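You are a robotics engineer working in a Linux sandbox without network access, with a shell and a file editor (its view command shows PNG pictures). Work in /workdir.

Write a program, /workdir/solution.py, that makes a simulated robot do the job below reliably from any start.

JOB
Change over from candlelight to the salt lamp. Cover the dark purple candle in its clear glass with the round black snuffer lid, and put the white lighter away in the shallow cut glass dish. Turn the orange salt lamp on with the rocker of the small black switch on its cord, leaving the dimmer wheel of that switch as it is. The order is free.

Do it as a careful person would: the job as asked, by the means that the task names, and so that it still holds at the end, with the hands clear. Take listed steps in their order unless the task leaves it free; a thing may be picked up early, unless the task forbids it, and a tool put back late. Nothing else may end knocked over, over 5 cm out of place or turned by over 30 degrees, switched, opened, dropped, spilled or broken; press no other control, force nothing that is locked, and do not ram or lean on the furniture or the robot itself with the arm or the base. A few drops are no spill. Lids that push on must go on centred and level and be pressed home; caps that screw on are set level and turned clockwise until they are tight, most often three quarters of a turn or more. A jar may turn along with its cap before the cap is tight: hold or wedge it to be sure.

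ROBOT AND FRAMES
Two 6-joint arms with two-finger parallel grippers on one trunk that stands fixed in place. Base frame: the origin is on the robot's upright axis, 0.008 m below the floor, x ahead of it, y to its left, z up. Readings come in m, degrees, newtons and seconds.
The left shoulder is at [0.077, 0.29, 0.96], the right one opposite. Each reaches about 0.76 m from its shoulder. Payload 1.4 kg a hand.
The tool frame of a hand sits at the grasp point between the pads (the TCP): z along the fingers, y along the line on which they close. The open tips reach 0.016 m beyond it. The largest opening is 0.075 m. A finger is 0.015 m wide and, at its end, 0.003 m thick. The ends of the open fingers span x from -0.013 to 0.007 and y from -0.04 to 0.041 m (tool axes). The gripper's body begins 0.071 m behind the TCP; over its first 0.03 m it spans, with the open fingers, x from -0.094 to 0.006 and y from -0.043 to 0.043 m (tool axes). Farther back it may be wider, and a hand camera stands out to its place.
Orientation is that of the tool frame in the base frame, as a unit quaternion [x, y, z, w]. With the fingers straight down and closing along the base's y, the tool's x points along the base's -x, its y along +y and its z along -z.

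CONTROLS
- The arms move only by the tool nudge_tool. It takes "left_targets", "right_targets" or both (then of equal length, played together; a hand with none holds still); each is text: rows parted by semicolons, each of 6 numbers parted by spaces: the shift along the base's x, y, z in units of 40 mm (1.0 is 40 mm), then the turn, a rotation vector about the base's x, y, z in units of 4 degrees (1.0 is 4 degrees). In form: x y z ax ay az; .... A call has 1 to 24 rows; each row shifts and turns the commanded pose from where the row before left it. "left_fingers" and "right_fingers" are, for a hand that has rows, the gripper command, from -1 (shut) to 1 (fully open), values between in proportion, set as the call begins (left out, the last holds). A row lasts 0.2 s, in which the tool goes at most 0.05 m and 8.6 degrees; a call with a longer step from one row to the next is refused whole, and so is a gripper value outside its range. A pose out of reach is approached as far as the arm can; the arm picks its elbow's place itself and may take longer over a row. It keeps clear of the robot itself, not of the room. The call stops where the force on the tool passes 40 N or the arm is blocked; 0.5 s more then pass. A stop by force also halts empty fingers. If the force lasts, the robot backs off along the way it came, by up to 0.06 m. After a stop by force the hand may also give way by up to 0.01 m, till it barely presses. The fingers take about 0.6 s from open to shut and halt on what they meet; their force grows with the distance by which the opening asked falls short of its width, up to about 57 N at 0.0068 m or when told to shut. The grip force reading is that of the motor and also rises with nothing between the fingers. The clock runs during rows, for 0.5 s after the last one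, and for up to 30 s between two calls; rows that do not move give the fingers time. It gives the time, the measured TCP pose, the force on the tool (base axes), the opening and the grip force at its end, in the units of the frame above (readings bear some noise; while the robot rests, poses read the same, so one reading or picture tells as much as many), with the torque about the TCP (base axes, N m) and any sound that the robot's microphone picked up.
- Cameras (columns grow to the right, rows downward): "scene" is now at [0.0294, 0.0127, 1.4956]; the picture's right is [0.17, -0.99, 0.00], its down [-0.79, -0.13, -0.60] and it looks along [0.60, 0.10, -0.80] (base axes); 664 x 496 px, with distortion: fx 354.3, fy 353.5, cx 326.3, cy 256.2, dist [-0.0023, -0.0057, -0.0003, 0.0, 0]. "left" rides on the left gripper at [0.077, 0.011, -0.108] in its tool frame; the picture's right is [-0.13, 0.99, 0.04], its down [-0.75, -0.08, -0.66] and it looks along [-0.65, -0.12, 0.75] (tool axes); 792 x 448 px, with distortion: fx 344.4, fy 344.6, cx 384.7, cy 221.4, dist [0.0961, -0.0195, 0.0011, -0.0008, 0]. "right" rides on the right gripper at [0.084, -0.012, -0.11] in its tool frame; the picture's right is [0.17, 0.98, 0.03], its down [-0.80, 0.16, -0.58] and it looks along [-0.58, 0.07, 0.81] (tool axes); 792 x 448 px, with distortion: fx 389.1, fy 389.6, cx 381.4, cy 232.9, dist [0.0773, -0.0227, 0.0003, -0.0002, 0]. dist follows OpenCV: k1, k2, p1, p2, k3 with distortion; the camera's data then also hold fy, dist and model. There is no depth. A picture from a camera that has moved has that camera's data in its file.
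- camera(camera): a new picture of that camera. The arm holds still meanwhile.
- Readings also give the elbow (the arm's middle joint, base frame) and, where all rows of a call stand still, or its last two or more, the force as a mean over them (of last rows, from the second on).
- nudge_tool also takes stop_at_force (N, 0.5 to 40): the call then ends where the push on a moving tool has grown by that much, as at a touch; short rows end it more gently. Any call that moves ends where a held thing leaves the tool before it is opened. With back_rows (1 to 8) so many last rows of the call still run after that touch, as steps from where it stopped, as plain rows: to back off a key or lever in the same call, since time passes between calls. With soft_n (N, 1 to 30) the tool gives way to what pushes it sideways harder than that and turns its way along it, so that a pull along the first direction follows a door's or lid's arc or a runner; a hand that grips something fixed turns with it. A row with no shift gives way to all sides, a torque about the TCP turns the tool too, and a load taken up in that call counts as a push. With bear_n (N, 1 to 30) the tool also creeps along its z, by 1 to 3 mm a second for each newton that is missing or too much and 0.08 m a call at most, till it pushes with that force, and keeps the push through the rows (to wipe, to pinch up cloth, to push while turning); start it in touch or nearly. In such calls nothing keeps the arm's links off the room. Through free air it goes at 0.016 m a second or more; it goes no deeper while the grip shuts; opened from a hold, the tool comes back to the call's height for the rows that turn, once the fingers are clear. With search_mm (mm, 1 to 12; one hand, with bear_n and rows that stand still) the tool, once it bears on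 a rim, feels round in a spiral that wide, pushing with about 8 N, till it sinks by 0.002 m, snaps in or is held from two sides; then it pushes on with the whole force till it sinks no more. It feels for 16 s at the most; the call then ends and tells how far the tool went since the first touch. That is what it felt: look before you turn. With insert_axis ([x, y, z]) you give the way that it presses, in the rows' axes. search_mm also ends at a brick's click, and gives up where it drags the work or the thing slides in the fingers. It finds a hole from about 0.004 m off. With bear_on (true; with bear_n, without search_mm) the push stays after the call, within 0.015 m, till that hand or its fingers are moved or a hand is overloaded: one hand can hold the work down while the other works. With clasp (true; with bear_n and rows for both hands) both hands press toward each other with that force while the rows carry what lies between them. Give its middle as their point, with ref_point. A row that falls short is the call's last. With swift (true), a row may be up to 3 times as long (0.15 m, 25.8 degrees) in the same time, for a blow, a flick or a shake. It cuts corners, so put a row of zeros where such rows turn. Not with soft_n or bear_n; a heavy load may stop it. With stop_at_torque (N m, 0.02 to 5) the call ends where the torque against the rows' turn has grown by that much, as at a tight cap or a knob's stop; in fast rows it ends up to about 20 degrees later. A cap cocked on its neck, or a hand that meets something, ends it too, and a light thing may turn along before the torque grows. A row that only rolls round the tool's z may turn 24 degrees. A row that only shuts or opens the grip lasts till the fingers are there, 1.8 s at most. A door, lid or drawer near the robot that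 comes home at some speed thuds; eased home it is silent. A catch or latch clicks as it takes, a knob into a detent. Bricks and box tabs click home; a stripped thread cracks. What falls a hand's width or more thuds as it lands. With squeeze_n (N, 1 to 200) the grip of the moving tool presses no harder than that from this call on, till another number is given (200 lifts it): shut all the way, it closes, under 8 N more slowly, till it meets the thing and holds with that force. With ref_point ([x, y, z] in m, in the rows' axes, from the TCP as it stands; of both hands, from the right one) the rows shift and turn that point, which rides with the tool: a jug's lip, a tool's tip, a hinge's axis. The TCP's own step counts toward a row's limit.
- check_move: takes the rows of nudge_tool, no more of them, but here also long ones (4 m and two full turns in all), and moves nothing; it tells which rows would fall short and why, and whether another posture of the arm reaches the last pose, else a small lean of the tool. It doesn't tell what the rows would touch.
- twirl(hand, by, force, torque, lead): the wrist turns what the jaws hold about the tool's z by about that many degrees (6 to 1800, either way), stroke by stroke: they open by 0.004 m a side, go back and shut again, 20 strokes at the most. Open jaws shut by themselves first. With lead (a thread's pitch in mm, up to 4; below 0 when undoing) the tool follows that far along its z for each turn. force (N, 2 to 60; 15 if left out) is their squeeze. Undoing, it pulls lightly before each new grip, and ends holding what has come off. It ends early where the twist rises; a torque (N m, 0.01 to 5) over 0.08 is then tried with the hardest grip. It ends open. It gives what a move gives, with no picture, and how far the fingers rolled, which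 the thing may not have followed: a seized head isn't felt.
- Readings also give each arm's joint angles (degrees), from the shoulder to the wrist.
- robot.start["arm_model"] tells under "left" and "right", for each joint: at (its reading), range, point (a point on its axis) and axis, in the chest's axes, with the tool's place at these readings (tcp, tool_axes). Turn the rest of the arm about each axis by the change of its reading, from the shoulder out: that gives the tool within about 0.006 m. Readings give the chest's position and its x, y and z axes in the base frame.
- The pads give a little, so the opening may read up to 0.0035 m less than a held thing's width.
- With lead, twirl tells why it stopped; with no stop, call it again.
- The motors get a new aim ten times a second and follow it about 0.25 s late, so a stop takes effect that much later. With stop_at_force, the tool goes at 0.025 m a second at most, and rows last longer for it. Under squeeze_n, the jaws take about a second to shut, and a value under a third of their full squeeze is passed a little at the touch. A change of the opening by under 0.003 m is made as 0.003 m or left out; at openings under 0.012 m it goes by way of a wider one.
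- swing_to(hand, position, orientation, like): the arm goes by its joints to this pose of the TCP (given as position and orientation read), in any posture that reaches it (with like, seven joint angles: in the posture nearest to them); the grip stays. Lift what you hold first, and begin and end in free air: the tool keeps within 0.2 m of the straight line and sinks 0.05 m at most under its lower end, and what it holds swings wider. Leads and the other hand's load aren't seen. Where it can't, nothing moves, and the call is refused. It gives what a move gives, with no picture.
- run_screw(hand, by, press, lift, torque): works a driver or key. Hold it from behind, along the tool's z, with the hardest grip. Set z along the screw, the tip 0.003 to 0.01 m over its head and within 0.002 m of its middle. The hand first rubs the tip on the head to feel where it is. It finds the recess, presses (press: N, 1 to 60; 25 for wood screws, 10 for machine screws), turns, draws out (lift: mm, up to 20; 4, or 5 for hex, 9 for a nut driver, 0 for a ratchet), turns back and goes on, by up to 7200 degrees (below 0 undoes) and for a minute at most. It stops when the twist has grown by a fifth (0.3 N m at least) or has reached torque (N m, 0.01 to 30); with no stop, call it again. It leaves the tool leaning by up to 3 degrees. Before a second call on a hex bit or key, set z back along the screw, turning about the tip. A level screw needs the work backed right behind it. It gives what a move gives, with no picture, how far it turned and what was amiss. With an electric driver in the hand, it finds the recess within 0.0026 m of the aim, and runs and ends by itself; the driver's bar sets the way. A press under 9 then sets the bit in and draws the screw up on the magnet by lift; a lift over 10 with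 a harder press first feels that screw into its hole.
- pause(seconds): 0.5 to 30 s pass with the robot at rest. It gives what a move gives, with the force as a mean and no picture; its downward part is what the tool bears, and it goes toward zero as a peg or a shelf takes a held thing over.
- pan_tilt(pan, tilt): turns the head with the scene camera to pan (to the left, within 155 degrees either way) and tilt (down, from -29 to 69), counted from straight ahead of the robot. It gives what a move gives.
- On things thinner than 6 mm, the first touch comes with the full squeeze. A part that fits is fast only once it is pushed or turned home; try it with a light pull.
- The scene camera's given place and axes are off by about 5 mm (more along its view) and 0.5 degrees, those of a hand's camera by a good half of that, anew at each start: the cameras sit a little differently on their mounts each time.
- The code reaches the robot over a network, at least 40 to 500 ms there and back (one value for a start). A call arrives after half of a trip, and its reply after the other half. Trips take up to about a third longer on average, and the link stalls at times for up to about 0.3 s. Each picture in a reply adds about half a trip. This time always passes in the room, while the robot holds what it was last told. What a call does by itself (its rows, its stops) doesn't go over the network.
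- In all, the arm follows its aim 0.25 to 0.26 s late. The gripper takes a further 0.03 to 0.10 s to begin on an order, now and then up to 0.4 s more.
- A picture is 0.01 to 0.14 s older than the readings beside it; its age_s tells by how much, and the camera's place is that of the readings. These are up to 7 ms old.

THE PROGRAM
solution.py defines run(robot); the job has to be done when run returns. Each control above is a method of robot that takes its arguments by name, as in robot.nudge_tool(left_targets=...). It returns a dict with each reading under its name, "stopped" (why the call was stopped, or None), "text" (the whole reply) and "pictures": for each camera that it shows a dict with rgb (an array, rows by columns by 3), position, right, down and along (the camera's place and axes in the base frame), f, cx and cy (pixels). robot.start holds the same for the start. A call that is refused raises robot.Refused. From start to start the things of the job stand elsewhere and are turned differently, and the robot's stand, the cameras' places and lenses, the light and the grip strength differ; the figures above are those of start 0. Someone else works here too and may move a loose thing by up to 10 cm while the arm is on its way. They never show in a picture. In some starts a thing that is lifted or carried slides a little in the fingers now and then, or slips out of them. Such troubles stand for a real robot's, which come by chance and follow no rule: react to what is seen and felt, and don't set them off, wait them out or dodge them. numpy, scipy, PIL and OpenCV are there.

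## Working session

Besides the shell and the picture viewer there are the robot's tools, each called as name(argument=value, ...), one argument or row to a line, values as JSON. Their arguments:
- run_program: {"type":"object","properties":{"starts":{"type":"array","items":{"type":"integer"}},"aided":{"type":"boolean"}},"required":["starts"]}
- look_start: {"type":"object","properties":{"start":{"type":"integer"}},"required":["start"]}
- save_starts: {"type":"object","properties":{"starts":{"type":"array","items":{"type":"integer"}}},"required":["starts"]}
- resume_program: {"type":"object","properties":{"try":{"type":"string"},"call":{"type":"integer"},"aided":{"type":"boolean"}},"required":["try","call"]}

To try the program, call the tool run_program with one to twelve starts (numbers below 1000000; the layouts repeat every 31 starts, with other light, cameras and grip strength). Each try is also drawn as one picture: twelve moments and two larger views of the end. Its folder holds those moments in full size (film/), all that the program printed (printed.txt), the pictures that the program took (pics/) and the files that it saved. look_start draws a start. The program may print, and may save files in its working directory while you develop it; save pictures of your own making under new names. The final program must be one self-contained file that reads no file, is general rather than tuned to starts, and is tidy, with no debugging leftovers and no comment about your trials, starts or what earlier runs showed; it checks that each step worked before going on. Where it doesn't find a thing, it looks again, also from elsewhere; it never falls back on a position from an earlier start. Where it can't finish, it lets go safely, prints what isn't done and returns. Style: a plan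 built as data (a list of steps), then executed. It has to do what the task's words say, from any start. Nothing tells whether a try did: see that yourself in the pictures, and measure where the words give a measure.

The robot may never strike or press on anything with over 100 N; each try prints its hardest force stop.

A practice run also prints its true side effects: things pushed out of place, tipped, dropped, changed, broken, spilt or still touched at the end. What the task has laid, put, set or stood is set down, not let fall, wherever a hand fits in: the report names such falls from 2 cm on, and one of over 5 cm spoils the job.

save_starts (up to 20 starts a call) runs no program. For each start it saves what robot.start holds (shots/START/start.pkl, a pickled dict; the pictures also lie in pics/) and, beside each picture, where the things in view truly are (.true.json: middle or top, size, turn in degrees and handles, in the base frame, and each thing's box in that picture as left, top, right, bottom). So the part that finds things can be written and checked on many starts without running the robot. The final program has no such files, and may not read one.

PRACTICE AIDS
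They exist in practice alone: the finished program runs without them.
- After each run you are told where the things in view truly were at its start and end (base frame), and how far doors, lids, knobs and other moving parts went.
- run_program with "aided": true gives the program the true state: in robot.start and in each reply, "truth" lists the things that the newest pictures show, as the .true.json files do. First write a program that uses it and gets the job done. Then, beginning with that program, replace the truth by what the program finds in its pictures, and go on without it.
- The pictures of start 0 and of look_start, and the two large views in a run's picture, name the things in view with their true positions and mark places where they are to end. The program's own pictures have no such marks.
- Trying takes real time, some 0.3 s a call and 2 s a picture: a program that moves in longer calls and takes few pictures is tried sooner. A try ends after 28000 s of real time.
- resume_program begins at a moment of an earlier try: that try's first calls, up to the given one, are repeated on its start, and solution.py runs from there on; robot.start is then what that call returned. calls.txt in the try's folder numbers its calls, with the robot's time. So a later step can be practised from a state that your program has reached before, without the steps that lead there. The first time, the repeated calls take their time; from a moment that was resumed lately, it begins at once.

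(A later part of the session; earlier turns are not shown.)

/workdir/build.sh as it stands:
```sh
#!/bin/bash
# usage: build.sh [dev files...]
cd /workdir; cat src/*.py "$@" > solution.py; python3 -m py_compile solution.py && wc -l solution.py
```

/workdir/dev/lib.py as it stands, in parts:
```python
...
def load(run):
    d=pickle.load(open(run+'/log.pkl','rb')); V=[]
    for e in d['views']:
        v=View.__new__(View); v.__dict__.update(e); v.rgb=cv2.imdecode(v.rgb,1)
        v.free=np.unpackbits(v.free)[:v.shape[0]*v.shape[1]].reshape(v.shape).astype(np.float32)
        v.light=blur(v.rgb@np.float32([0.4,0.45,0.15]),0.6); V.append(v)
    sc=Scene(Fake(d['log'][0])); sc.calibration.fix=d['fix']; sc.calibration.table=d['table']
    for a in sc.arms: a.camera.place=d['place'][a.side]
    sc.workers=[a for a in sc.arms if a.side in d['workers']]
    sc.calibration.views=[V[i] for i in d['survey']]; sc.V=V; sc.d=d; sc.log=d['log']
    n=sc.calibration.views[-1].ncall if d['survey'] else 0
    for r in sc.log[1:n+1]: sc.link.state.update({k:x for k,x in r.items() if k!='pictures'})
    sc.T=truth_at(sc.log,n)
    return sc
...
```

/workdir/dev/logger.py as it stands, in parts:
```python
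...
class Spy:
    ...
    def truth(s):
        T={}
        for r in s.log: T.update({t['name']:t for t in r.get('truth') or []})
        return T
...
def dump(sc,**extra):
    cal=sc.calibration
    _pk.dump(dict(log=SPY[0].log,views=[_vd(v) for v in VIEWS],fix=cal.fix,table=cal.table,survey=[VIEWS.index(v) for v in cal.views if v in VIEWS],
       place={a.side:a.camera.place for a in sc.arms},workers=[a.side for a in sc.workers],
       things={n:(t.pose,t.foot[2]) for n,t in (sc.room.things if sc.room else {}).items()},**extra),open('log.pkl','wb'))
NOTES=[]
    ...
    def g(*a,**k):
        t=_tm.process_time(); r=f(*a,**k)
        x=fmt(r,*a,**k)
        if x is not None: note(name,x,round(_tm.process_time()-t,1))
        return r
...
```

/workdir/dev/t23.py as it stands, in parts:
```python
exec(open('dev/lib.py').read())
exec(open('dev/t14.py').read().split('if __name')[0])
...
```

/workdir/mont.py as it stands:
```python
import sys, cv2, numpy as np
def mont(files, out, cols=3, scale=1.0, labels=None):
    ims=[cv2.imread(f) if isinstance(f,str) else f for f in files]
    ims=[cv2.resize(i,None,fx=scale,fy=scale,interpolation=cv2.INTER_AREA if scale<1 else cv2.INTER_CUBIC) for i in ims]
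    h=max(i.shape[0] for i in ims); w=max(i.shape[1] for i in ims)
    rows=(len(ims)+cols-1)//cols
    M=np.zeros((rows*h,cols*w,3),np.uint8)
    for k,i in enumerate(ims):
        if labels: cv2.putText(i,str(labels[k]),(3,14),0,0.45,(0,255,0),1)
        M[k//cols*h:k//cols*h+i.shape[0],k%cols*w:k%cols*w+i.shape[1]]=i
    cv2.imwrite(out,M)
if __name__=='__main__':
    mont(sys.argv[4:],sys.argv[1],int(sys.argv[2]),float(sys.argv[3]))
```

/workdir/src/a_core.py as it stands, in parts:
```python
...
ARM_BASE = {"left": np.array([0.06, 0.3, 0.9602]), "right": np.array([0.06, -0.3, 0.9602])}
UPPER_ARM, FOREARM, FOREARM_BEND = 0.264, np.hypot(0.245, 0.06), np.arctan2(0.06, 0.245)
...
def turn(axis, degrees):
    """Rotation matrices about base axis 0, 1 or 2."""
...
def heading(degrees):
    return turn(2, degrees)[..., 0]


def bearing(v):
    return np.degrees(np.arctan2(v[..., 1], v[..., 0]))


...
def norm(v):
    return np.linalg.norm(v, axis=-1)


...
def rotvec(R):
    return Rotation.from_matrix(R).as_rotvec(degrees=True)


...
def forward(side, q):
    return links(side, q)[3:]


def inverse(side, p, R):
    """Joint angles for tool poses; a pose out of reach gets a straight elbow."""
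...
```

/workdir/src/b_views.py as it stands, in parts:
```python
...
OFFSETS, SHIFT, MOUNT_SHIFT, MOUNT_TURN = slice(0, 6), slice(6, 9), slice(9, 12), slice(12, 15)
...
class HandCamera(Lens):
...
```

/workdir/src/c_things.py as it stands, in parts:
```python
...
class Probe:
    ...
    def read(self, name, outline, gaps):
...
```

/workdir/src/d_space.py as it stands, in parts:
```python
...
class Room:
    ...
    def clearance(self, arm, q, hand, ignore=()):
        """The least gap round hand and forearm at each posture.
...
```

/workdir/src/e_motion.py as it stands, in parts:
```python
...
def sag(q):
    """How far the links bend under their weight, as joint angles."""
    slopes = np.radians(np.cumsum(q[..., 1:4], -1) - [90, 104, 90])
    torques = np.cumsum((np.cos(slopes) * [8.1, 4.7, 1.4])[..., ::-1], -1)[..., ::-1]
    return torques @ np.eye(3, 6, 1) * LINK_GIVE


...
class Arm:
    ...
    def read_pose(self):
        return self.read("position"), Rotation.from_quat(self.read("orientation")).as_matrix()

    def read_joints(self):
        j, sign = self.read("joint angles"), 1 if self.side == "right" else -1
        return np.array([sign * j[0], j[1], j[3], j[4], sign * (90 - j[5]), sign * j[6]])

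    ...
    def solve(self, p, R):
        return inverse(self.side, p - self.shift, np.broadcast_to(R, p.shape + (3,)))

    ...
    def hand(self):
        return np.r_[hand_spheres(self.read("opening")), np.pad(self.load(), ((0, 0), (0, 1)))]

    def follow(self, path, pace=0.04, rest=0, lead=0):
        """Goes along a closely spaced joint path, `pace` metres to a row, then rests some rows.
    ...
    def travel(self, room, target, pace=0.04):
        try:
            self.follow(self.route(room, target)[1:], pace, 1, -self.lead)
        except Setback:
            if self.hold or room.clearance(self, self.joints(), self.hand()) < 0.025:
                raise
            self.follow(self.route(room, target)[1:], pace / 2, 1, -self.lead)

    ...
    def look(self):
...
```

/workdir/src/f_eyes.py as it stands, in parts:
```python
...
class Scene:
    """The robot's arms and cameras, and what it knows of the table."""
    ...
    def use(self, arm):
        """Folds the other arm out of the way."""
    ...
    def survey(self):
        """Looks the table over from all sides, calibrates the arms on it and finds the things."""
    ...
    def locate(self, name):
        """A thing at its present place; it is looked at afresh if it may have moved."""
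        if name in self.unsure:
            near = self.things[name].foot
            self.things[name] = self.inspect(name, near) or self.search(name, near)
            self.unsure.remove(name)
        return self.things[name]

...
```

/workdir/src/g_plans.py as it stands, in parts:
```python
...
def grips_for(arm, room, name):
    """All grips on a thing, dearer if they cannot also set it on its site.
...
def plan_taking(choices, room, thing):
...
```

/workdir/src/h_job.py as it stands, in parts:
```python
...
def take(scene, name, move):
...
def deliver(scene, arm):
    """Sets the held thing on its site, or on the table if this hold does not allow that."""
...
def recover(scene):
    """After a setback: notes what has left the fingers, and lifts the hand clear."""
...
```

run_program(
  starts=[4,30],
  aided=true,
)

```text
start 4: the program ran to its end; ended at 323 s after 180 calls; force stops 0; side effects: none; picture: runs/024_start4/film.png
truly, at the start (base frame, m): candle snuffer lid middle [0.497, -0.033, 0.765], turned -131.0 degrees; glass candle middle [0.591, -0.116, 0.79], turned -129.0 degrees; lighter middle [0.698, -0.066, 0.758], turned -93.0 degrees; cut glass dish middle [0.592, 0.052, 0.763], turned -117.0 degrees; salt lamp switch middle [0.728, -0.252, 0.766], turned to -12.0 degrees (shut -12.0, open 12.0); lipstick cap middle [0.355, 0.082, 0.801], turned -82.0 degrees; lipstick middle [0.355, 0.082, 0.785], turned -82.0 degrees; lipstick cap middle [0.441, 0.129, 0.801], turned -159.0 degrees; lipstick middle [0.441, 0.129, 0.785], turned -159.0 degrees; lipstick cap middle [0.479, 0.092, 0.801], turned -148.0 degrees; lipstick middle [0.479, 0.092, 0.785], turned -148.0 degrees; palette lid middle [0.55, 0.22, 0.763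], turned to -0.0 degrees (shut 0.0, open 135.0); eyeshadow palette middle [0.55, 0.22, 0.756], turned -65.0 degrees; dimmer dial middle [0.705, -0.231, 0.77], turned to 120.0 degrees (shut -120.0, open 120.0); eyeshadow pot lid middle [0.652, 0.2, 0.772], turned -118.0 degrees; cord switch middle [0.716, -0.241, 0.759], turned 137.0 degrees
truly, at the end (base frame, m): candle snuffer lid middle [0.592, -0.117, 0.841], turned -143.0 degrees; glass candle middle [0.591, -0.116, 0.79], turned -129.0 degrees; lighter middle [0.698, -0.066, 0.758], turned -93.0 degrees; cut glass dish middle [0.592, 0.052, 0.763], turned -117.0 degrees; salt lamp switch middle [0.728, -0.252, 0.766], turned to -12.0 degrees (shut -12.0, open 12.0); lighter button middle [0.69, -0.103, 0.758], slid to -0.0 (shut 0.0, open 0.004); dimmer dial middle [0.705, -0.231, 0.77], turned to 120.0 degrees (shut -120.0, open 120.0); salt lamp middle [0.797, -0.18, 0.849], turned 136.0 degrees; cord switch middle [0.716, -0.241, 0.759], turned 137.0 degrees; lipstick cap middle [0.479, 0.092, 0.801], turned -148.0 degrees; glass lid middle [0.782, 0.007, 0.822], turned -138.0 degrees; makeup sponge middle [0.695, 0.078, 0.771]; cotton swab middle [0.782, 0.007, 0.788], turned 161.0 degrees; lipstick middle [0.479, 0.092, 0.785], turned -148.0 degrees; cotton swab middle [0.784, 0.013, 0.787], turned 161.0 degrees; glass swab bowl middle [0.782, 0.007, 0.777], turned -138.0 degrees
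truly, parts that move: salt lamp switch turns from -12 (shut) to 12 (open) degrees: -12 at the start, -12 to -12 on the way, -12 at the end; palette lid turns from 0 (shut) to 135 (open) degrees: -0 at the start, -0 to -0 on the way, -0 at the end; dimmer dial turns from -120 (shut) to 120 (open) degrees: 120 at the start, 120 to 120 on the way, 120 at the end; lighter button slides from 0 (shut) to 4 (open) mm: -0 at the start, -0 to -0 on the way, -0 at the end; mirror head turns from 0 (shut) to 180 (open) degrees: 0 at the start, 0 to 0 on the way, 0 at the end
181 calls 60

start 30: the program ran to its end; ended at 151 s after 61 calls; force stops 0; side effects: none; picture: runs/024_start30/film.png
truly, at the start (base frame, m): candle snuffer lid middle [0.668, 0.093, 0.779], turned 126.0 degrees; glass candle middle [0.595, -0.042, 0.804], turned -122.0 degrees; lighter middle [0.729, -0.016, 0.772], turned -24.0 degrees; cut glass dish middle [0.54, 0.029, 0.777], turned -136.0 degrees; salt lamp switch middle [0.784, -0.238, 0.78], turned to -12.0 degrees (shut -12.0, open 12.0); lipstick cap middle [0.466, 0.126, 0.815], turned -166.0 degrees; lipstick middle [0.466, 0.126, 0.799], turned -166.0 degrees; lipstick cap middle [0.533, 0.15, 0.815], turned -113.0 degrees; lipstick middle [0.533, 0.15, 0.799], turned -113.0 degrees; lipstick cap middle [0.591, 0.105, 0.815], turned -120.0 degrees; lipstick middle [0.591, 0.105, 0.799], turned -120.0 degrees; palette lid middle [0.599, 0.213, 0.777], turned to -0.0 degrees (shut 0.0, open 135.0); eyeshadow palette middle [0.599, 0.213, 0.77], turned -31.0 degrees; dimmer dial middle [0.763, -0.216, 0.784], turned to 120.0 degrees (shut -120.0, open 120.0); eyeshadow pot lid middle [0.71, 0.172, 0.786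], turned -177.0 degrees; eyeshadow pot middle [0.71, 0.172, 0.777], turned -177.0 degrees
truly, at the end (base frame, m): candle snuffer lid middle [0.648, 0.032, 0.779], turned 128.0 degrees; glass candle middle [0.595, -0.042, 0.804], turned -122.0 degrees; lighter middle [0.729, -0.016, 0.772], turned -24.0 degrees; cut glass dish middle [0.54, 0.029, 0.777], turned -136.0 degrees; salt lamp switch middle [0.784, -0.238, 0.78], turned to -12.0 degrees (shut -12.0, open 12.0); lipstick cap middle [0.591, 0.105, 0.815], turned -120.0 degrees; makeup sponge middle [0.774, 0.093, 0.785]; lipstick middle [0.591, 0.105, 0.799], turned -120.0 degrees; glass lid middle [0.844, 0.013, 0.837], turned -114.0 degrees; lighter button middle [0.761, -0.037, 0.772], slid to -0.0 (shut 0.0, open 0.004); nail polish cap middle [0.771, 0.153, 0.803], turned -150.0 degrees; cotton swab middle [0.838, 0.025, 0.798], turned -153.0 degrees; cotton swab middle [0.844, 0.013, 0.802], turned -176.0 degrees; cotton swab middle [0.844, 0.02, 0.801], turned -176.0 degrees; cotton swab middle [0.843, 0.024, 0.801], turned -175.0 degrees; cotton swab middle [0.84, 0.021, 0.798], turned -152.0 degrees
truly, parts that move: salt lamp switch turns from -12 (shut) to 12 (open) degrees: -12 at the start, -12 to -12 on the way, -12 at the end; palette lid turns from 0 (shut) to 135 (open) degrees: -0 at the start, -0 to -0 on the way, -0 at the end; dimmer dial turns from -120 (shut) to 120 (open) degrees: 120 at the start, 120 to 120 on the way, 120 at the end; lighter button slides from 0 (shut) to 4 (open) mm: -0 at the start, -0 to -0 on the way, -0 at the end
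Traceback (most recent call last):
  File "solution.py", line 1828, in run
    mv=plan_taking({a:grips_for(a,room,'lid') for a in sc.workers},room,sc.things['lid']); take(sc,'lid',mv); arm=mv.arm
                                                                                           ~~~~^^^^^^^^^^^^^
  File "solution.py", line 1615, in take
    position = move.position + hover_over(scene, move, name)
                               ~~~~~~~~~~^^^^^^^^^^^^^^^^^^^
  File "solution.py", line 1577, in hover_over
    raise Setback(f"the {name} is no longer where it was")
<run_path>.Setback: the lid is no longer where it was
62 calls 0
```

```bash
cd /workdir && cat > dev/t25.py <<'E'
exec(open('dev/lib.py').read())
from scipy.optimize import least_squares
np.set_printoptions(precision=1,linewidth=200)
run=sys.argv[1]; d=pickle.load(open('runs/'+run+'/log.pkl','rb')); rec=d['rec']; side=rec[0][2]
Q=np.array([r[3] for r in rec]); P=np.array([r[4][0] for r in rec]); R=np.array([r[4][1] for r in rec]); S=np.array([r[5] for r in rec]); C=np.array([r[6]['centre'] for r in rec])
print(rec[5][6]); p,Rm=forward(side,Q); print('read-fk',abs(P-p).max(0)*1000,abs(rotvec(R@np.swapaxes(Rm,1,2))).max())
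f=d['fix'][side]; print('cal',f[OFFSETS],f[SHIFT]*1000)
def tq(q):
    sl=np.radians(np.cumsum(q[:,1:4],1)-[90,104,90]); return np.cumsum((np.cos(sl)*[8.1,4.7,1.4])[:,::-1],1)[:,::-1]
def chain(q,l,t):
    R=turn(0,t[0])@turn(1,t[1])@turn(2,q[:,0]); p=ARM_BASE[side]+R@[.02+l[6],l[5],0]
    R=R@turn(0,t[2])@turn(1,q[:,1]); p=p+R@[0,0,UPPER_ARM+l[0]]
    R=R@turn(0,t[3])@turn(2,t[4])@turn(1,q[:,2]-90); p=p+R@[.245+l[1],0,.06]
    R=R@turn(0,t[5])@turn(2,t[6])@turn(1,q[:,3]); p=p+R@[.074+l[2],0,l[3]]
    R=R@turn(0,t[7])@turn(2,q[:,4])@turn(1,90+t[8])@turn(2,q[:,5]); return p+R@[.044,l[4],.1663],R
G=dict(off=[3]*6,shift=[.02]*3,hold=[.03]*3,sag=[.1,.1,.5],length=[.01]*7,twist=[.5]*9,gain=[1]*6,c1=[1]*6,s1=[1]*6)
def fit(use,show=False):
    def un(x):
        o={k:np.zeros(len(v)) for k,v in G.items()}; i=0
        for k in use: o[k]=x[i:i+len(G[k])]*G[k]; i+=len(G[k])
        return o
    def res(x):
        o=un(x); u=np.radians(Q-[0,45,60,40,0,0]); q=Q+o['off']+sag(Q)+o['gain']*u+o['c1']*(np.cos(u)-1)+o['s1']*(np.sin(u)-u); q[:,0]+=S; q[:,1:4]+=tq(Q)*o['sag']
        p1,R1=chain(q,o['length'],o['twist']); return (P-p+p1+o['shift']+R1@o['hold']-C)*1000
    s=least_squares(lambda x:np.r_[res(x).ravel()/.7,x],np.zeros(sum(len(G[k]) for k in use)),loss='soft_l1',f_scale=2); o=un(s.x); r=res(s.x)
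    print('+'.join(use[3:]),'rms',np.sqrt((r**2).mean(0)),'max %.1f'%abs(r).max(),*[k+str(o[k]*(1000 if k in('shift','hold','length') else 100 if k=='sag' else 1)) for k in use])
    return r
B=['off','shift','hold']
for u in([],['sag'],['length'],['twist'],['gain'],['gain','c1'],['length','twist'],['length','twist','sag'],['length','twist','gain']): r=fit(B+u)
E
python3 dev/t25.py 024_start4
```

```text
{'name': 'candle snuffer lid', 'centre': [0.51, -0.055, 0.923], 'size': [0.064, 0.064, 0.026], 'yaw': -113.0, 'tilt': 73, 'foot_top_z': [0.885, 0.961]}
read-fk [0.6 0.9 1.2] 0.22142120688113376
cal [-0.4  0.2 -0.1 -2.7  1.5  1.7] [-15.9  -1.2   1.1]
 rms [0.8 1.8 0.8] max 8.9 off[-0.2 -0.7 -0.2 -2.6  1.4  0. ] shift[-10.9  -3.6  -0.9] hold[ 1.   1.5 17.5]
sag rms [0.8 1.8 0.8] max 9.0 off[-0.2 -0.6 -0.2 -2.6  1.4  0. ] shift[-11.   -3.6  -0.8] hold[ 1.   1.5 17.5] sag[-0.4  1.2 -2.9]
length rms [0.8 1.7 0.8] max 8.4 off[-0.2 -0.7 -0.  -2.6  1.4  0. ] shift[-11.3  -3.9  -0.7] hold[ 1.   1.4 17.3] length[ 0.4 -0.1  0.4  0.5  0.2 -0.   0.6]
twist rms [0.8 1.6 0.6] max 7.3 off[-0.1 -0.6 -0.1 -2.6  1.4  0. ] shift[-10.8  -3.5  -1.1] hold[ 1.   1.5 17.5] twist[-0.1 -0.2  0.1 -0.  -0.2  0.1 -0.  -0.1 -0. ]
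gain rms [0.8 1.7 0.8] max 7.9 off[-0.3 -0.8  0.1 -2.7  1.4  0. ] shift[-10.5  -3.5  -0.4] hold[ 1.   1.5 17.8] gain[ 0.1 -0.  -0.1 -0.1 -0.2 -0.1]
gain+c1 rms [0.8 1.6 0.8] max 7.3 off[-0.3 -0.9  0.1 -2.7  1.4  0. ] shift[-10.4  -3.6  -0.4] hold[ 1.   2.  17.9] gain[ 0.2  0.  -0.1 -0.2 -0.3 -0.1] c1[ 0.1  0.  -0.1  0.1  0.3  0.9]
length+twist rms [0.8 1.6 0.5] max 7.0 off[-0.1 -0.6 -0.  -2.5  1.4  0. ] shift[-11.   -3.8  -0.7] hold[ 1.1  1.4 17.3] length[ 0.3  0.3  0.7  1.2  0.2 -0.1  0. ] twist[-0.1 -0.2  0.2  0.  -0.2  0.1 -0.  -0.1  0.1]
length+twist+sag rms [0.7 1.6 0.5] max 7.1 off[-0.1 -0.4 -0.2 -2.6  1.4  0. ] shift[-11.   -3.9   0.2] hold[ 1.1  1.4 17.3] length[ 0.6  0.1  1.2  1.3  0.2  0.1 -0.7] twist[-0.2 -0.2  0.2  0.  -0.2  0.1 -0.  -0.1  0.2] sag[-1.2  1.6 17.6]
length+twist+gain rms [0.7 1.5 0.5] max 6.4 off[-0.1 -0.6  0.1 -2.6  1.4  0. ] shift[-10.1  -3.5  -0.6] hold[ 1.   1.4 18.1] length[ 1.7  1.4  0.2  1.8  0.2 -0.  -3.3] twist[-0.1 -0.2  0.1  0.  -0.2  0.  -0.  -0.   0.3] gain[ 0.1 -0.4 -0.3 -0.2 -0.3 -0. ]
```

```bash
cd /workdir && cat >> dev/t25.py <<'E'
r=fit(B); L=d['log']
for k in range(len(Q)):
    t=heading(Q[k,0]+90); rad=norm((C[k]-ARM_BASE[side])[:2]); prev=Q[k-1]
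    print(k,Q[k].round().astype(int),'dq1 %.0f'%(Q[k,0]-prev[0]),'S%.2f'%S[k],'tan %.1f deg %.2f'%(r[k]@t,np.degrees(r[k]@t/1000/rad)),end=' | ' if k%2==0 else '\n')
E
sed -i "s/^for u in(\[\],/for u in() and ([],/" dev/t25.py; python3 dev/t25.py 024_start4 | tail -31
```

```text
 rms [0.8 1.8 0.8] max 8.9 off[-0.2 -0.7 -0.2 -2.6  1.4  0. ] shift[-10.9  -3.6  -0.9] hold[ 1.   1.5 17.5]
0 [ 48  36  72  29 -38 -26] dq1 9 S-0.15 tan -0.3 deg -0.03 | 1 [ 55  51  30  41 -46 -28] dq1 7 S-0.15 tan -1.9 deg -0.18
2 [ 53  77  36 -19 -42 -70] dq1 -3 S0.15 tan 0.0 deg 0.00 | 3 [ 17  53  57  -3 -47 -93] dq1 -36 S0.15 tan 3.4 deg 0.29
4 [ 15  59  90 -53 -43 -62] dq1 -2 S0.15 tan 1.0 deg 0.09 | 5 [ 45  37 124 -66 -42 -59] dq1 30 S-0.15 tan -1.1 deg -0.12
6 [ 54  31  92 -24 -32 -60] dq1 10 S-0.15 tan 0.0 deg 0.00 | 7 [ 11   7 123 -34 -47 -70] dq1 -43 S0.15 tan 0.7 deg 0.08
8 [ 40  27 116  17 -46 -96] dq1 29 S-0.15 tan 0.5 deg 0.07 | 9 [  1   0 107  41 -48 -86] dq1 -39 S0.15 tan 0.6 deg 0.08
10 [ 45 -11 114  81 -47 -71] dq1 44 S-0.15 tan -0.4 deg -0.10 | 11 [ 39  36 109  70 -50 -62] dq1 -6 S0.15 tan 0.1 deg 0.01
12 [ 37  47  58  83 -46 -90] dq1 -2 S0.15 tan 0.7 deg 0.08 | 13 [  9  64  31  81   6 -83] dq1 -27 S0.15 tan -5.2 deg -0.57
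14 [ -1  41  55  79  22 -75] dq1 -10 S0.15 tan 1.2 deg 0.15 | 15 [ 17  27  67  35  36 -68] dq1 18 S-0.15 tan -0.6 deg -0.06
16 [ 20  23 102  75  42 -90] dq1 2 S-0.15 tan 0.7 deg 0.13 | 17 [ 45 -18 106  82  35 -87] dq1 25 S-0.15 tan 0.3 deg 0.07
18 [ 52  19  72  82  17 -92] dq1 7 S-0.15 tan 0.1 deg 0.01 | 19 [ 50  -8 112  30   4 -82] dq1 -2 S0.15 tan 1.2 deg 0.17
20 [ -9   5 124  45  35 -92] dq1 -59 S0.15 tan 0.5 deg 0.10 | 21 [  -1   27  115    1    2 -100] dq1 8 S-0.15 tan -0.1 deg -0.02
22 [  1  23 124 -50  38 -83] dq1 2 S-0.15 tan 0.5 deg 0.05 | 23 [ 17  53  96 -66  33 -63] dq1 16 S-0.15 tan -2.0 deg -0.18
24 [  7  47  74 -24  32 -51] dq1 -10 S0.15 tan 1.7 deg 0.14 | 25 [  5  50  44  12  38 -24] dq1 -2 S0.15 tan 0.8 deg 0.07
26 [30 39 94 52 40 28] dq1 25 S-0.15 tan 2.0 deg 0.30 | 27 [47 52 73 17 39 54] dq1 17 S-0.15 tan -1.0 deg -0.10
28 [44 49 56 65 44 61] dq1 -3 S0.15 tan 0.8 deg 0.09 | 29 [49  3 95 78 38 91] dq1 5 S-0.15 tan 0.0 deg 0.00
30 [  0 -15 118  76  45  89] dq1 -49 S0.15 tan 0.5 deg 0.11 | 31 [ -7  20 113  46  46  80] dq1 -7 S0.15 tan 0.0 deg 0.01
32 [-14  52 101  78  46  28] dq1 -7 S0.15 tan -0.3 deg -0.06 | 33 [-10  13  77  80   7   2] dq1 4 S-0.15 tan -0.2 deg -0.04
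34 [  2  36  82  84 -45 -15] dq1 12 S-0.15 tan -0.8 deg -0.14 | 35 [ 54   2  89  67 -45  13] dq1 51 S-0.15 tan -1.1 deg -0.19
36 [ 47  24  60  85 -30  66] dq1 -7 S0.15 tan -0.5 deg -0.07 | 37 [  8  61  35  69 -17  83] dq1 -39 S0.15 tan -3.3 deg -0.33
38 [ 1 44 74 41 -9 95] dq1 -7 S0.15 tan 1.0 deg 0.11 | 39 [ -4  27 103  77 -35  95] dq1 -4 S0.15 tan -0.3 deg -0.07
40 [  5 -15 115  82 -31  85] dq1 9 S-0.15 tan -1.0 deg -0.29 | 41 [ 46 -19 124  48 -29  80] dq1 41 S-0.15 tan -0.4 deg -0.08
42 [ 31  16 123  47 -49  80] dq1 -15 S0.15 tan -0.1 deg -0.01 | 43 [ 18  17  86  29 -48  66] dq1 -13 S0.15 tan -0.3 deg -0.03
44 [ -5 -11 124  13 -44  59] dq1 -23 S0.15 tan -0.6 deg -0.09 | 45 [ 26  10 110  12  -1  49] dq1 32 S-0.15 tan 0.5 deg 0.06
46 [ -9  36 119 -23  36  54] dq1 -35 S0.15 tan 1.6 deg 0.19 | 47 [ 28  39  91 -30  48  84] dq1 37 S-0.15 tan -0.3 deg -0.03
48 [ 45  76  54 -47  47  96] dq1 17 S-0.15 tan -1.3 deg -0.11 | 49 [25 72 36 15 24 93] dq1 -20 S0.15 tan -1.7 deg -0.14
50 [ 54  42  89   0 -29  94] dq1 29 S-0.15 tan -2.0 deg -0.18 | 51 [ 54  42  94 -60 -42  96] dq1 -0 S0.15 tan 1.4 deg 0.13
52 [ 17  60  70 -52 -41  88] dq1 -36 S0.15 tan 2.8 deg 0.23 | 53 [ 35  72  41 -36 -51  73] dq1 18 S-0.15 tan -2.3 deg -0.18
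54 [  6  39 119 -35 -44  90] dq1 -29 S0.15 tan 0.5 deg 0.05 | 55 [ 48  24 124 -66   4  81] dq1 42 S-0.15 tan 0.1 deg 0.01
56 [ -4 -15 125   4  47  17] dq1 -51 S0.15 tan 0.6 deg 0.09 | 57 [ 45   5 125 -30  47 -42] dq1 48 S-0.15 tan -0.1 deg -0.01
58 [ 40  69  51 -27  36 -92] dq1 -4 S0.15 tan 1.1 deg 0.08 | 59 [ 40  90  25 -64   0  -8] dq1 -1 S0.15 tan -6.6 deg -0.50
```

```bash
cd /workdir && python3 - <<'E'
s=open('dev/t25.py').read()
s=s.replace("print(rec[5][6]); p,Rm=forward(side,Q)","""hc=HandCamera(d['log'][0],side); GV=[d['views'][r[1]]['given'] for r in rec]; R2=np.array([g[1]@np.linalg.inv(hc.axes) for g in GV]); P2=np.array([g[0] for g in GV])-R2@hc.place
print('moved since reply',(norm(P2-P)*1000).round(1)); print(norm(rotvec(R2@np.swapaxes(R,1,2))).round(1)); P,R=P2,R2; Q=inverse(side,P,R); p,Rm=forward(side,Q)""")
s=s.replace("q[:,0]+=S;","q[:,0]+=S*(1+o['back'][0]);").replace("G=dict(","G=dict(back=[1],").replace("B=['off','shift','hold']","B=['off','shift','hold','back']")
s=s.split("for k in range(len(Q))")[0]+"print((r[:,1]).round(1))\n"
open('dev/t25.py','w').write(s)
E
python3 dev/t25.py 024_start4
```

```text
moved since reply [0.5 0.2 0.3 0.9 0.2 0.1 0.1 0.4 0.2 0.2 0.3 0.1 0.2 0.6 0.3 0.7 0.1 0.3 0.2 0.8 0.1 0.5 0.4 0.2 0.3 0.5 0.1 0.1 0.5 0.2 0.5 0.2 0.2 0.1 0.4 0.4 0.3 0.3 0.4 0.1 0.4 0.1 0.3 0.1 0.3 0.3 0.3 0.7 0.1
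 0.6 0.4 0.2 0.3 0.4 0.2 0.3 0.1 0.2 0.4 0.6]
[0.3 0.2 0.2 0.2 0.1 0.1 0.3 0.1 0.1 0.2 0.1 0.1 0.2 0.2 0.2 0.1 0.2 0.2 0.1 0.3 0.2 0.2 0.1 0.1 0.2 0.2 0.1 0.1 0.1 0.1 0.3 0.1 0.1 0.2 0.2 0.2 0.2 0.2 0.2 0.1 0.1 0.1 0.1 0.1 0.2 0.1 0.1 0.1 0.1
 0.2 0.1 0.2 0.2 0.1 0.2 0.1 0.2 0.2 0.2 0.1]
read-fk [0. 0. 0.] 0.0074577665150443615
cal [-0.4  0.2 -0.1 -2.7  1.5  1.7] [-15.9  -1.2   1.1]
back rms [0.7 1.8 0.9] max 9.1 off[-0.2 -0.7 -0.1 -2.6  1.4  0. ] shift[-10.7  -3.6  -0.8] hold[ 1.   1.5 17.4] back[-0.5]
[ 0.1 -2.  -1.5  1.8  0.2 -0.6 -0.1  0.4  0.8  0.2  0.1  0.1  0.6 -6.7  0.8  0.9  0.6  0.7  0.6 -0.2  0.1  0.4  1.3 -1.   1.1  0.3  1.5  0.2  0.3 -0.4  0.2 -0.2 -0.4  0.4 -0.2 -0.4 -0.5 -3.9  0.9
 -0.4 -0.8 -0.2  0.2 -0.9 -0.8  1.3  1.2 -0.5 -0.1 -2.7 -0.1 -0.1  2.2 -1.5  0.1 -0.4  0.3  0.1  0.3 -9.1]
```

```bash
cd /workdir && cat >> dev/t25.py <<'E'
def lidat(i):
    t=[t for t in L[i].get('truth') or [] if t['name']=='candle snuffer lid']; return np.array(t[0]['centre']) if t else np.full(3,np.nan)
D=np.array([lidat(r[0])-lidat(r[0]-1) for r in rec])*1000
print('truth moved y',D[:,1].round()); print('z',D[:,2].round()); print([round(L[r[0]].get('t',0)-L[r[0]-1]['t'],2) for r in rec[:5]], L[rec[0][0]].keys())
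E
python3 dev/t25.py 024_start4 | tail -5
```

```text
 -0.4 -0.8 -0.2  0.2 -0.9 -0.8  1.3  1.2 -0.5 -0.1 -2.7 -0.1 -0.1  2.2 -1.5  0.1 -0.4  0.3  0.1  0.3 -9.1]
truth moved y [ 0.  0.  0.  0.  0.  0.  0.  0.  0.  0.  0.  0.  0.  0.  0.  0.  0.  0.  0.  0.  0.  0.  0.  0.  0.  0.  0.  0.  0.  0.  0.  0.  0.  0.  0.  0.  0.  0.  0.  0.  0.  0.  0.  0.  1.  0.  0.  0.  0.
  0.  0.  0.  0.  0.  0.  0.  0.  0.  0. -1.]
z [0. 0. 0. 0. 0. 0. 0. 0. 0. 0. 0. 0. 0. 0. 0. 0. 0. 0. 0. 0. 0. 0. 0. 0. 0. 0. 0. 0. 0. 0. 0. 0. 0. 0. 0. 0. 0. 0. 0. 0. 0. 0. 0. 0. 0. 0. 0. 0. 0. 0. 0. 0. 0. 0. 0. 0. 0. 0. 0. 1.]
[-107.1, -109.4, -112.1, -116.1, -119.0] dict_keys(['stopped', 'text', 'taken', 'truth', 'pictures', 'call', 'args'])
```

```bash
cd /workdir && sed -i 's/^    return r$/    fit.o=o; return r/' dev/t25.py && cat >> dev/t25.py <<'E'
o=fit.o; q=Q+o['off']+sag(Q); E=(forward(side,q)[0]+o['shift']-P)*1000
for k in np.r_[np.argsort(-norm(r))[:9],np.argsort(-norm(E))[:6]]: print(k,Q[k].round(),'res',r[k],'err',E[k],'%.1f'%norm(E[k]),'F',L[rec[k][0]-1][side+'_force'],L[rec[k][0]-1]['chest position'],np.array(L[rec[k][0]-1]['chest axes'])[0].tolist())
E
python3 dev/t25.py 024_start4 | tail -15
```

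```text
59 [ 40.  90.  25. -64.  -0.  -9.] res [-0.2 -9.1  1.1] err [-15.5  -5.6   7.8] 18.2 F [3.9, 5.0, -1.5] [-0.0001, -0.0001, 0.9601] [1.0, 0.0, 0.0]
13 [  9.  64.  31.  81.   6. -83.] res [-2.  -6.7  0.1] err [-0.3  0.5  0.2] 0.6 F [-6.3, -1.8, -0.4] [-0.0001, -0.0001, 0.9601] [1.0, 0.0, 0.0]
37 [  8.  61.  35.  69. -17.  83.] res [-1.  -3.9 -0.4] err [-0.7  0.1  2.6] 2.7 F [-3.8, -1.0, -0.1] [-0.0001, -0.0001, 0.9601] [1.0, 0.0, 0.0]
49 [25. 72. 36. 15. 24. 93.] res [-0.9 -2.7  2. ] err [-8.9 -1.8  7.7] 11.9 F [14.4, 7.5, -1.5] [-0.0001, -0.0001, 0.9601] [1.0, 0.0, 0.0]
52 [ 17.  60.  71. -52. -41.  88.] res [ 0.2  2.2 -1.9] err [-11.9  -2.5   9.1] 15.1 F [-6.6, -1.7, 0.8] [-0.0001, -0.0001, 0.9601] [1.0, 0.0, 0.0]
26 [30. 39. 94. 52. 40. 28.] res [-2.1  1.5  0.4] err [-3.4  2.4  1.2] 4.3 F [3.6, 0.6, -1.2] [-0.0001, -0.0001, 0.9601] [1.0, 0.0, 0.0]
55 [ 48.  24. 123. -66.   4.  81.] res [-1.7 -0.4  1.7] err [-14.4  -4.6  10.7] 18.6 F [1.1, 0.2, -2.3] [-0.0001, -0.0001, 0.9601] [1.0, 0.0, 0.0]
3 [ 17.  53.  57.  -3. -47. -93.] res [-0.7  1.8 -1.3] err [-6.6 -2.5  4.6] 8.4 F [-2.1, -0.8, -0.6] [-0.0001, -0.0001, 0.9601] [1.0, 0.0, 0.0]
28 [44. 49. 56. 65. 45. 61.] res [0.3 0.3 2.3] err [-6.   1.6  4. ] 7.4 F [-3.3, -1.7, -3.6] [-0.0001, -0.0001, 0.9601] [1.0, 0.0, 0.0]
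55 [ 48.  24. 123. -66.   4.  81.] res [-1.7 -0.4  1.7] err [-14.4  -4.6  10.7] 18.6 F [1.1, 0.2, -2.3] [-0.0001, -0.0001, 0.9601] [1.0, 0.0, 0.0]
59 [ 40.  90.  25. -64.  -0.  -9.] res [-0.2 -9.1  1.1] err [-15.5  -5.6   7.8] 18.2 F [3.9, 5.0, -1.5] [-0.0001, -0.0001, 0.9601] [1.0, 0.0, 0.0]
51 [ 54.  42.  94. -60. -41.  96.] res [-0.8 -0.1  0.6] err [-12.9  -3.9   9.8] 16.7 F [0.4, 1.6, -2.0] [-0.0001, -0.0001, 0.9601] [1.0, 0.0, 0.0]
23 [ 17.  53.  96. -66.  33. -63.] res [ 0.4 -1.  -0.6] err [-13.2  -2.6   9.8] 16.6 F [-4.6, -1.4, 0.9] [-0.0001, -0.0001, 0.9601] [1.0, 0.0, 0.0]
22 [  1.  23. 124. -50.  38. -83.] res [-0.5  1.3 -0.1] err [-11.8  -1.6  10.9] 16.1 F [4.3, -0.2, -1.7] [-0.0001, -0.0001, 0.9601] [1.0, 0.0, 0.0]
48 [ 45.  76.  54. -47.  47.  96.] res [ 0.7 -0.1 -0.1] err [-13.5  -6.9   4.8] 15.9 F [-5.7, -5.3, 2.3] [-0.0001, -0.0001, 0.9601] [1.0, 0.0, 0.0]
```

```bash
cd /workdir && cat > dev/x8.py <<'E'
def run(robot):
    import traceback
    SPY.append(Spy(robot)); sc=Scene(SPY[0]); rec=[]
    try:
        sc.survey(); room=sc.room
        for _ in range(3):
            try:
                mv=plan_taking({a:grips_for(a,room,'lid') for a in sc.workers},room,sc.locate('lid')); take(sc,'lid',mv); arm=mv.arm; break
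            except Setback: recover(sc)
        yaw=bearing(room.centre-ARM_BASE[arm.side]); rng=np.random.default_rng(1); arm.look()
        q=rng.uniform([yaw-40,10,64,-20,-45,-100],[yaw+40,70,64,65,45,100],(3000,6))
        S=q[:,None]+np.array([0,12,20,25,30,34,37,40,43])[:,None]*np.array([0,.5,-1,.5,0,0])
        S=S[room.clearance(arm,S,arm.hand()).min(1)>.035]; q=S[:,0]; ch=[0]
        for _ in range(9): ch.append(norm((q[:,None]-q[ch])/[25,25,25,35,50,200]).min(1).argmax())
        for s in S[ch]:
            arm.travel(room,s[0])
            for t in np.r_[s,s[[6,4,2]]]:
                arm.follow(np.linspace(arm.solve(*arm.goal),t,4)[1:],.02,1)
                rec.append((len(SPY[0].log)-1,0,arm.side,arm.read_joints(),arm.read_pose(),arm.slack,SPY[0].truth()['candle snuffer lid'],arm.aim))
            arm.follow(np.linspace(t,s[0],4),.02,1)
        deliver(sc,arm)
    except Exception: traceback.print_exc()
    finally: dump(sc,notes=NOTES,rec=rec); print(len(SPY[0].log),'calls',len(rec))
E
./build.sh dev/logger.py dev/x8.py
```

```text
1845 solution.py
```

run_program(
  starts=[4,17],
  aided=true,
)

```text
start 4: the program ran to its end; ended at 323 s after 202 calls; force stops 0; side effects: none; picture: runs/025_start4/film.png
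truly, at the start (base frame, m): candle snuffer lid middle [0.497, -0.033, 0.765], turned -131.0 degrees; glass candle middle [0.591, -0.116, 0.79], turned -129.0 degrees; lighter middle [0.698, -0.066, 0.758], turned -93.0 degrees; cut glass dish middle [0.592, 0.052, 0.763], turned -117.0 degrees; salt lamp switch middle [0.728, -0.252, 0.766], turned to -12.0 degrees (shut -12.0, open 12.0); lipstick cap middle [0.355, 0.082, 0.801], turned -82.0 degrees; lipstick middle [0.355, 0.082, 0.785], turned -82.0 degrees; lipstick cap middle [0.441, 0.129, 0.801], turned -159.0 degrees; lipstick middle [0.441, 0.129, 0.785], turned -159.0 degrees; lipstick cap middle [0.479, 0.092, 0.801], turned -148.0 degrees; lipstick middle [0.479, 0.092, 0.785], turned -148.0 degrees; palette lid middle [0.55, 0.22, 0.763], turned to -0.0 degrees (shut 0.0, open 135.0); eyeshadow palette middle [0.55, 0.22, 0.756], turned -65.0 degrees; dimmer dial middle [0.705, -0.231, 0.77], turned to 120.0 degrees (shut -120.0, open 120.0); eyeshadow pot lid middle [0.652, 0.2, 0.772], turned -118.0 degrees; cord switch middle [0.716, -0.241, 0.759], turned 137.0 degrees
truly, at the end (base frame, m): candle snuffer lid middle [0.591, -0.116, 0.841], turned -142.0 degrees; glass candle middle [0.591, -0.116, 0.79], turned -129.0 degrees; lighter middle [0.698, -0.066, 0.758], turned -93.0 degrees; cut glass dish middle [0.592, 0.052, 0.763], turned -117.0 degrees; salt lamp switch middle [0.728, -0.252, 0.766], turned to -12.0 degrees (shut -12.0, open 12.0); lighter button middle [0.69, -0.103, 0.758], slid to -0.0 (shut 0.0, open 0.004); dimmer dial middle [0.705, -0.231, 0.77], turned to 120.0 degrees (shut -120.0, open 120.0); salt lamp middle [0.797, -0.18, 0.849], turned 136.0 degrees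; cord switch middle [0.716, -0.241, 0.759], turned 137.0 degrees; glass lid middle [0.782, 0.007, 0.822], turned -138.0 degrees; lipstick cap middle [0.479, 0.092, 0.801], turned -148.0 degrees; cotton swab middle [0.782, 0.007, 0.788], turned 161.0 degrees; makeup sponge middle [0.695, 0.078, 0.771]; cotton pad middle [0.782, 0.007, 0.78], turned 12.0 degrees; cotton swab middle [0.784, 0.013, 0.787], turned 161.0 degrees; lipstick middle [0.479, 0.092, 0.785], turned -148.0 degrees
truly, parts that move: salt lamp switch turns from -12 (shut) to 12 (open) degrees: -12 at the start, -12 to -12 on the way, -12 at the end; palette lid turns from 0 (shut) to 135 (open) degrees: -0 at the start, -0 to -0 on the way, -0 at the end; dimmer dial turns from -120 (shut) to 120 (open) degrees: 120 at the start, 120 to 120 on the way, 120 at the end; lighter button slides from 0 (shut) to 4 (open) mm: -0 at the start, -0 to -0 on the way, -0 at the end; mirror head turns from 0 (shut) to 180 (open) degrees: 0 at the start, 0 to 0 on the way, 0 at the end; sliding window slides from 0 (shut) to 400 (open) mm: 53.1 at the start, 53.1 to 53.1 on the way, 53.1 at the end
203 calls 120

start 17: the program ran to its end; ended at 298 s after 206 calls; force stops 0; side effects: none; picture: runs/025_start17/film.png
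truly, at the start (base frame, m): candle snuffer lid middle [0.528, 0.12, 0.779], turned 171.0 degrees; glass candle middle [0.615, 0.074, 0.804], turned 47.0 degrees; lighter middle [0.717, 0.067, 0.772], turned -34.0 degrees; cut glass dish middle [0.623, 0.209, 0.777], turned -143.0 degrees; lipstick cap middle [0.452, 0.204, 0.815], turned -116.0 degrees; lipstick middle [0.452, 0.204, 0.799], turned -116.0 degrees; lipstick cap middle [0.458, 0.288, 0.815], turned 177.0 degrees; lipstick middle [0.458, 0.288, 0.799], turned 177.0 degrees; lipstick cap middle [0.544, 0.258, 0.815], turned -149.0 degrees; lipstick middle [0.544, 0.258, 0.799], turned -149.0 degrees; palette lid middle [0.617, 0.344, 0.777], turned to -0.0 degrees (shut 0.0, open 135.0); eyeshadow palette middle [0.617, 0.344, 0.77], turned -85.0 degrees; eyeshadow pot lid middle [0.677, 0.313, 0.786], turned -116.0 degrees; eyeshadow pot middle [0.677, 0.313, 0.776], turned -116.0 degrees; nail polish cap middle [0.735, 0.282, 0.803], turned -152.0 degrees; makeup sponge middle [0.735, 0.222, 0.785]
truly, at the end (base frame, m): candle snuffer lid middle [0.616, 0.073, 0.855], turned 165.0 degrees; glass candle middle [0.615, 0.074, 0.804], turned 47.0 degrees; lighter middle [0.717, 0.067, 0.772], turned -34.0 degrees; cut glass dish middle [0.623, 0.209, 0.777], turned -143.0 degrees; salt lamp switch middle [0.732, -0.109, 0.78], turned to -12.0 degrees (shut -12.0, open 12.0); lighter button middle [0.744, 0.041, 0.772], slid to -0.0 (shut 0.0, open 0.004); lipstick cap middle [0.544, 0.258, 0.815], turned -149.0 degrees; lipstick cap middle [0.452, 0.204, 0.815], turned -116.0 degrees; glass lid middle [0.797, 0.14, 0.836], turned -134.0 degrees; lipstick middle [0.544, 0.258, 0.799], turned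 -149.0 degrees; cotton swab middle [0.796, 0.133, 0.801], turned 164.0 degrees; lipstick middle [0.452, 0.204, 0.799], turned -116.0 degrees; cotton swab middle [0.797, 0.139, 0.802], turned 165.0 degrees; makeup sponge middle [0.735, 0.222, 0.785]; cotton swab middle [0.799, 0.126, 0.798], turned -172.0 degrees; dimmer dial middle [0.712, -0.086, 0.784], turned to 120.0 degrees (shut -120.0, open 120.0)
truly, parts that move: palette lid turns from 0 (shut) to 135 (open) degrees: -0 at the start, -0 to -0 on the way, -0 at the end; salt lamp switch turns from -12 (shut) to 12 (open) degrees: -12 at the start, -12 to -12 on the way, -12 at the end; dimmer dial turns from -120 (shut) to 120 (open) degrees: 120 at the start, 120 to 120 on the way, 120 at the end; lighter button slides from 0 (shut) to 4 (open) mm: -0 at the start, -0 to -0 on the way, -0 at the end; mirror head turns from 0 (shut) to 180 (open) degrees: 0 at the start, 0 to 0 on the way, 0 at the end; sliding window slides from 0 (shut) to 400 (open) mm: 0 at the start, 0 to 0 on the way, 0 at the end
207 calls 120
```

```bash
cd /workdir && cat > dev/t26.py <<'E'
exec(open('dev/lib.py').read())
from scipy.optimize import least_squares
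np.set_printoptions(precision=1,linewidth=200)
def data(run):
    d=pickle.load(open('runs/'+run+'/log.pkl','rb')); rec=d['rec']; side=rec[0][2]
    Q=np.array([r[3] for r in rec]); P=np.array([r[4][0] for r in rec]); S=np.array([r[5] for r in rec]); C=np.array([r[6]['centre'] for r in rec])
    return d,rec,side,Q,P,S,C
if __name__=='__main__':
 for run in sys.argv[1:]:
    d,rec,side,Q,P,S,C=data(run); p=forward(side,Q)[0]; f=d['fix'][side]
    def res(x):
        q=Q+x[:6]+sag(Q); q[:,0]+=S*.5; p1,R1=forward(side,q); return (P-p+p1+x[6:9]/1000+R1@x[9:12]/1000-C)*1000
    m=Q[:,2]>48; x=least_squares(lambda x:np.r_[res(x)[m].ravel()/.7,x/np.r_[[1]*3,[3]*3,[15]*6]],np.zeros(12)).x; r=res(x)
    print(run,side,x,'cal',f[OFFSETS],f[SHIFT]*1000)
    for k in range(0,120,12):
        e=-r[k:k+9]@turn(2,Q[k,0]); s=lambda a:' '.join('%2.0f'%v for v in a)
        print(Q[k].round().astype(int),'q3',s(Q[k+2:k+9,2]),'| rad',s(e[2:,0]),'| tan',s(e[2:,1]),'| z',s(e[2:,2]))
E
python3 dev/t26.py 025_start4 025_start17
```

```text
025_start4 right [ -0.3  -0.5  -0.5  -2.4   1.4   0.  -11.2  -2.9  -1.3  -0.7   1.4  16.2] cal [-0.4  0.1  0.  -2.8  1.6  1.7] [-16.5  -0.8   0.7]
[ 46  35  64 -15  21   6] q3 44 40 35 30 27 23 21 | rad -0 -0  0  3  4  5  6 | tan  1  1  1  3  3  4  5 | z -1 -0 -1 -1 -2 -2 -2
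[-12  12  64  67   1 -21] q3 44 39 33 29 29 27 22 | rad  0 -0 -1 -0 -1  1  3 | tan -0  0 -0 -1 -0  1  4 | z -0  0  0 -0 -0  0  0
[ 54  21  64  64 -44  76] q3 45 41 36 33 30 26 26 | rad  1 -0 -0 -0 -1  1  1 | tan  1  2  2  1  1  2  2 | z -1 -0 -1 -1 -1 -1 -1
[26 56 64 67 42 -1] q3 45 41 35 31 26 23 21 | rad -1  1  2  3  5  5  6 | tan -1 -0  1  2  3  4  4 | z -0 -1 -2 -1 -1 -2 -2
[-12  16  64  -6  40  -2] q3 44 38 33 29 25 20 17 | rad -1 -1 -0  0  3  4  4 | tan  1  1  1  1  3  6  6 | z  1  2  1  1  0  1  2
[  55   14   63   47   42 -101] q3 43 39 32 27 23 19 17 | rad  1  1  1  0  3  3  3 | tan  1  0 -0  1  1  2  1 | z -1 -2 -2 -2 -2 -2  1
[ 16  42  64  32 -46   0] q3 45 40 35 31 28 25 23 | rad -0  1  4  5  6  7  9 | tan  0  2  3  4  5  6  7 | z  1  1 -0 -1 -0 -1 -1
[  9  14  63 -12 -41 -85] q3 43 39 33 29 25 23 20 | rad -0 -1 -1  2  5  5  7 | tan -0 -1 -0  0  2  2  3 | z  1  1  1  1 -0  1  1
[ 58  46  64  16 -43  38] q3 44 39 35 31 28 26 22 | rad -0 -0 -0  2  3  4  6 | tan -1 -0 -1  1  1  2  3 | z -0 -1 -1 -1 -1 -1 -2
[12 51 64  1 42 69] q3 44 39 35 31 28 27 24 | rad  0  1  3  4  5  4  6 | tan -1  1  2  5  7  8  9 | z  1 -0 -0 -0 -1 -1 -1
025_start17 left [  0.3   0.3  -0.9  -3.    0.    0.  -15.   -3.    0.3   1.7   1.3  12.9] cal [ 0.1  0.7 -0.9 -2.2  0.3  1. ] [-13.3  -1.8   2. ]
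[-36  55  66  20 -33 -20] q3 47 42 35 32 29 26 23 | rad  0  0  1  1  1  2  3 | tan  3  4  3  3  2 -0 -1 | z  1  1  0 -0 -1 -3 -3
[ 16  10  66  66  -7 -36] q3 45 40 35 30 27 25 23 | rad  0 -0  0  1  1  1  3 | tan  1  1  0  1  1  1 -1 | z  1  1  1  1  2  1  0
[-57  10  66  55  41  62] q3 48 43 39 35 33 30 27 | rad -0  0  0 -0  0  0  0 | tan -1 -2 -2 -2 -3 -3 -3 | z -0 -1 -1 -1  0 -1 -1
[ -5  12  65 -13  39 -99] q3 45 41 35 32 29 28 24 | rad  0  0  1  1  1  1  3 | tan  2  2  1  1  1  2  1 | z  1  1  1  2  1  1 -0
[-58   9  66 -15 -38 -56] q3 46 41 36 33 30 27 27 | rad  2  2  1  2  2  3  3 | tan -7 -7 -7 -7 -7 -7 -7 | z -4 -4 -4 -4 -4 -4 -4
[-54  48  64 -25  40 -96] q3 46 42 37 33 30 28 25 | rad -0  0 -0  0  0  1 -0 | tan  2  2  2  1  2  2  2 | z -0 -0 -1 -0 -1 -1  0
[-9 38 66 39 35 96] q3 47 42 38 34 31 29 26 | rad -0  0  1  2  4  5  7 | tan -2 -2 -2 -2 -4 -4 -5 | z  2  2  3  1 -0 -1 -3
[-34  20  66  65 -42  22] q3 47 42 36 32 29 27 26 | rad -1 -2 -1 -1 -2 -1 -1 | tan  0 -0 -1 -0 -1 -1 -1 | z -1 -1 -1 -0 -1 -1 -2
[  6  26  65  -7 -44  -6] q3 46 42 36 33 31 29 26 | rad  1  1  0  1  3  4  6 | tan -2 -3 -2 -3 -2 -5 -6 | z  4  3  4  2  1 -0 -1
[  2  46  66  45 -29 -88] q3 48 44 40 36 31 28 25 | rad  1  2  1  3  4  4  5 | tan  1  1  1 -0 -3 -6 -7 | z  3  2  2  0 -2 -3 -4
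```

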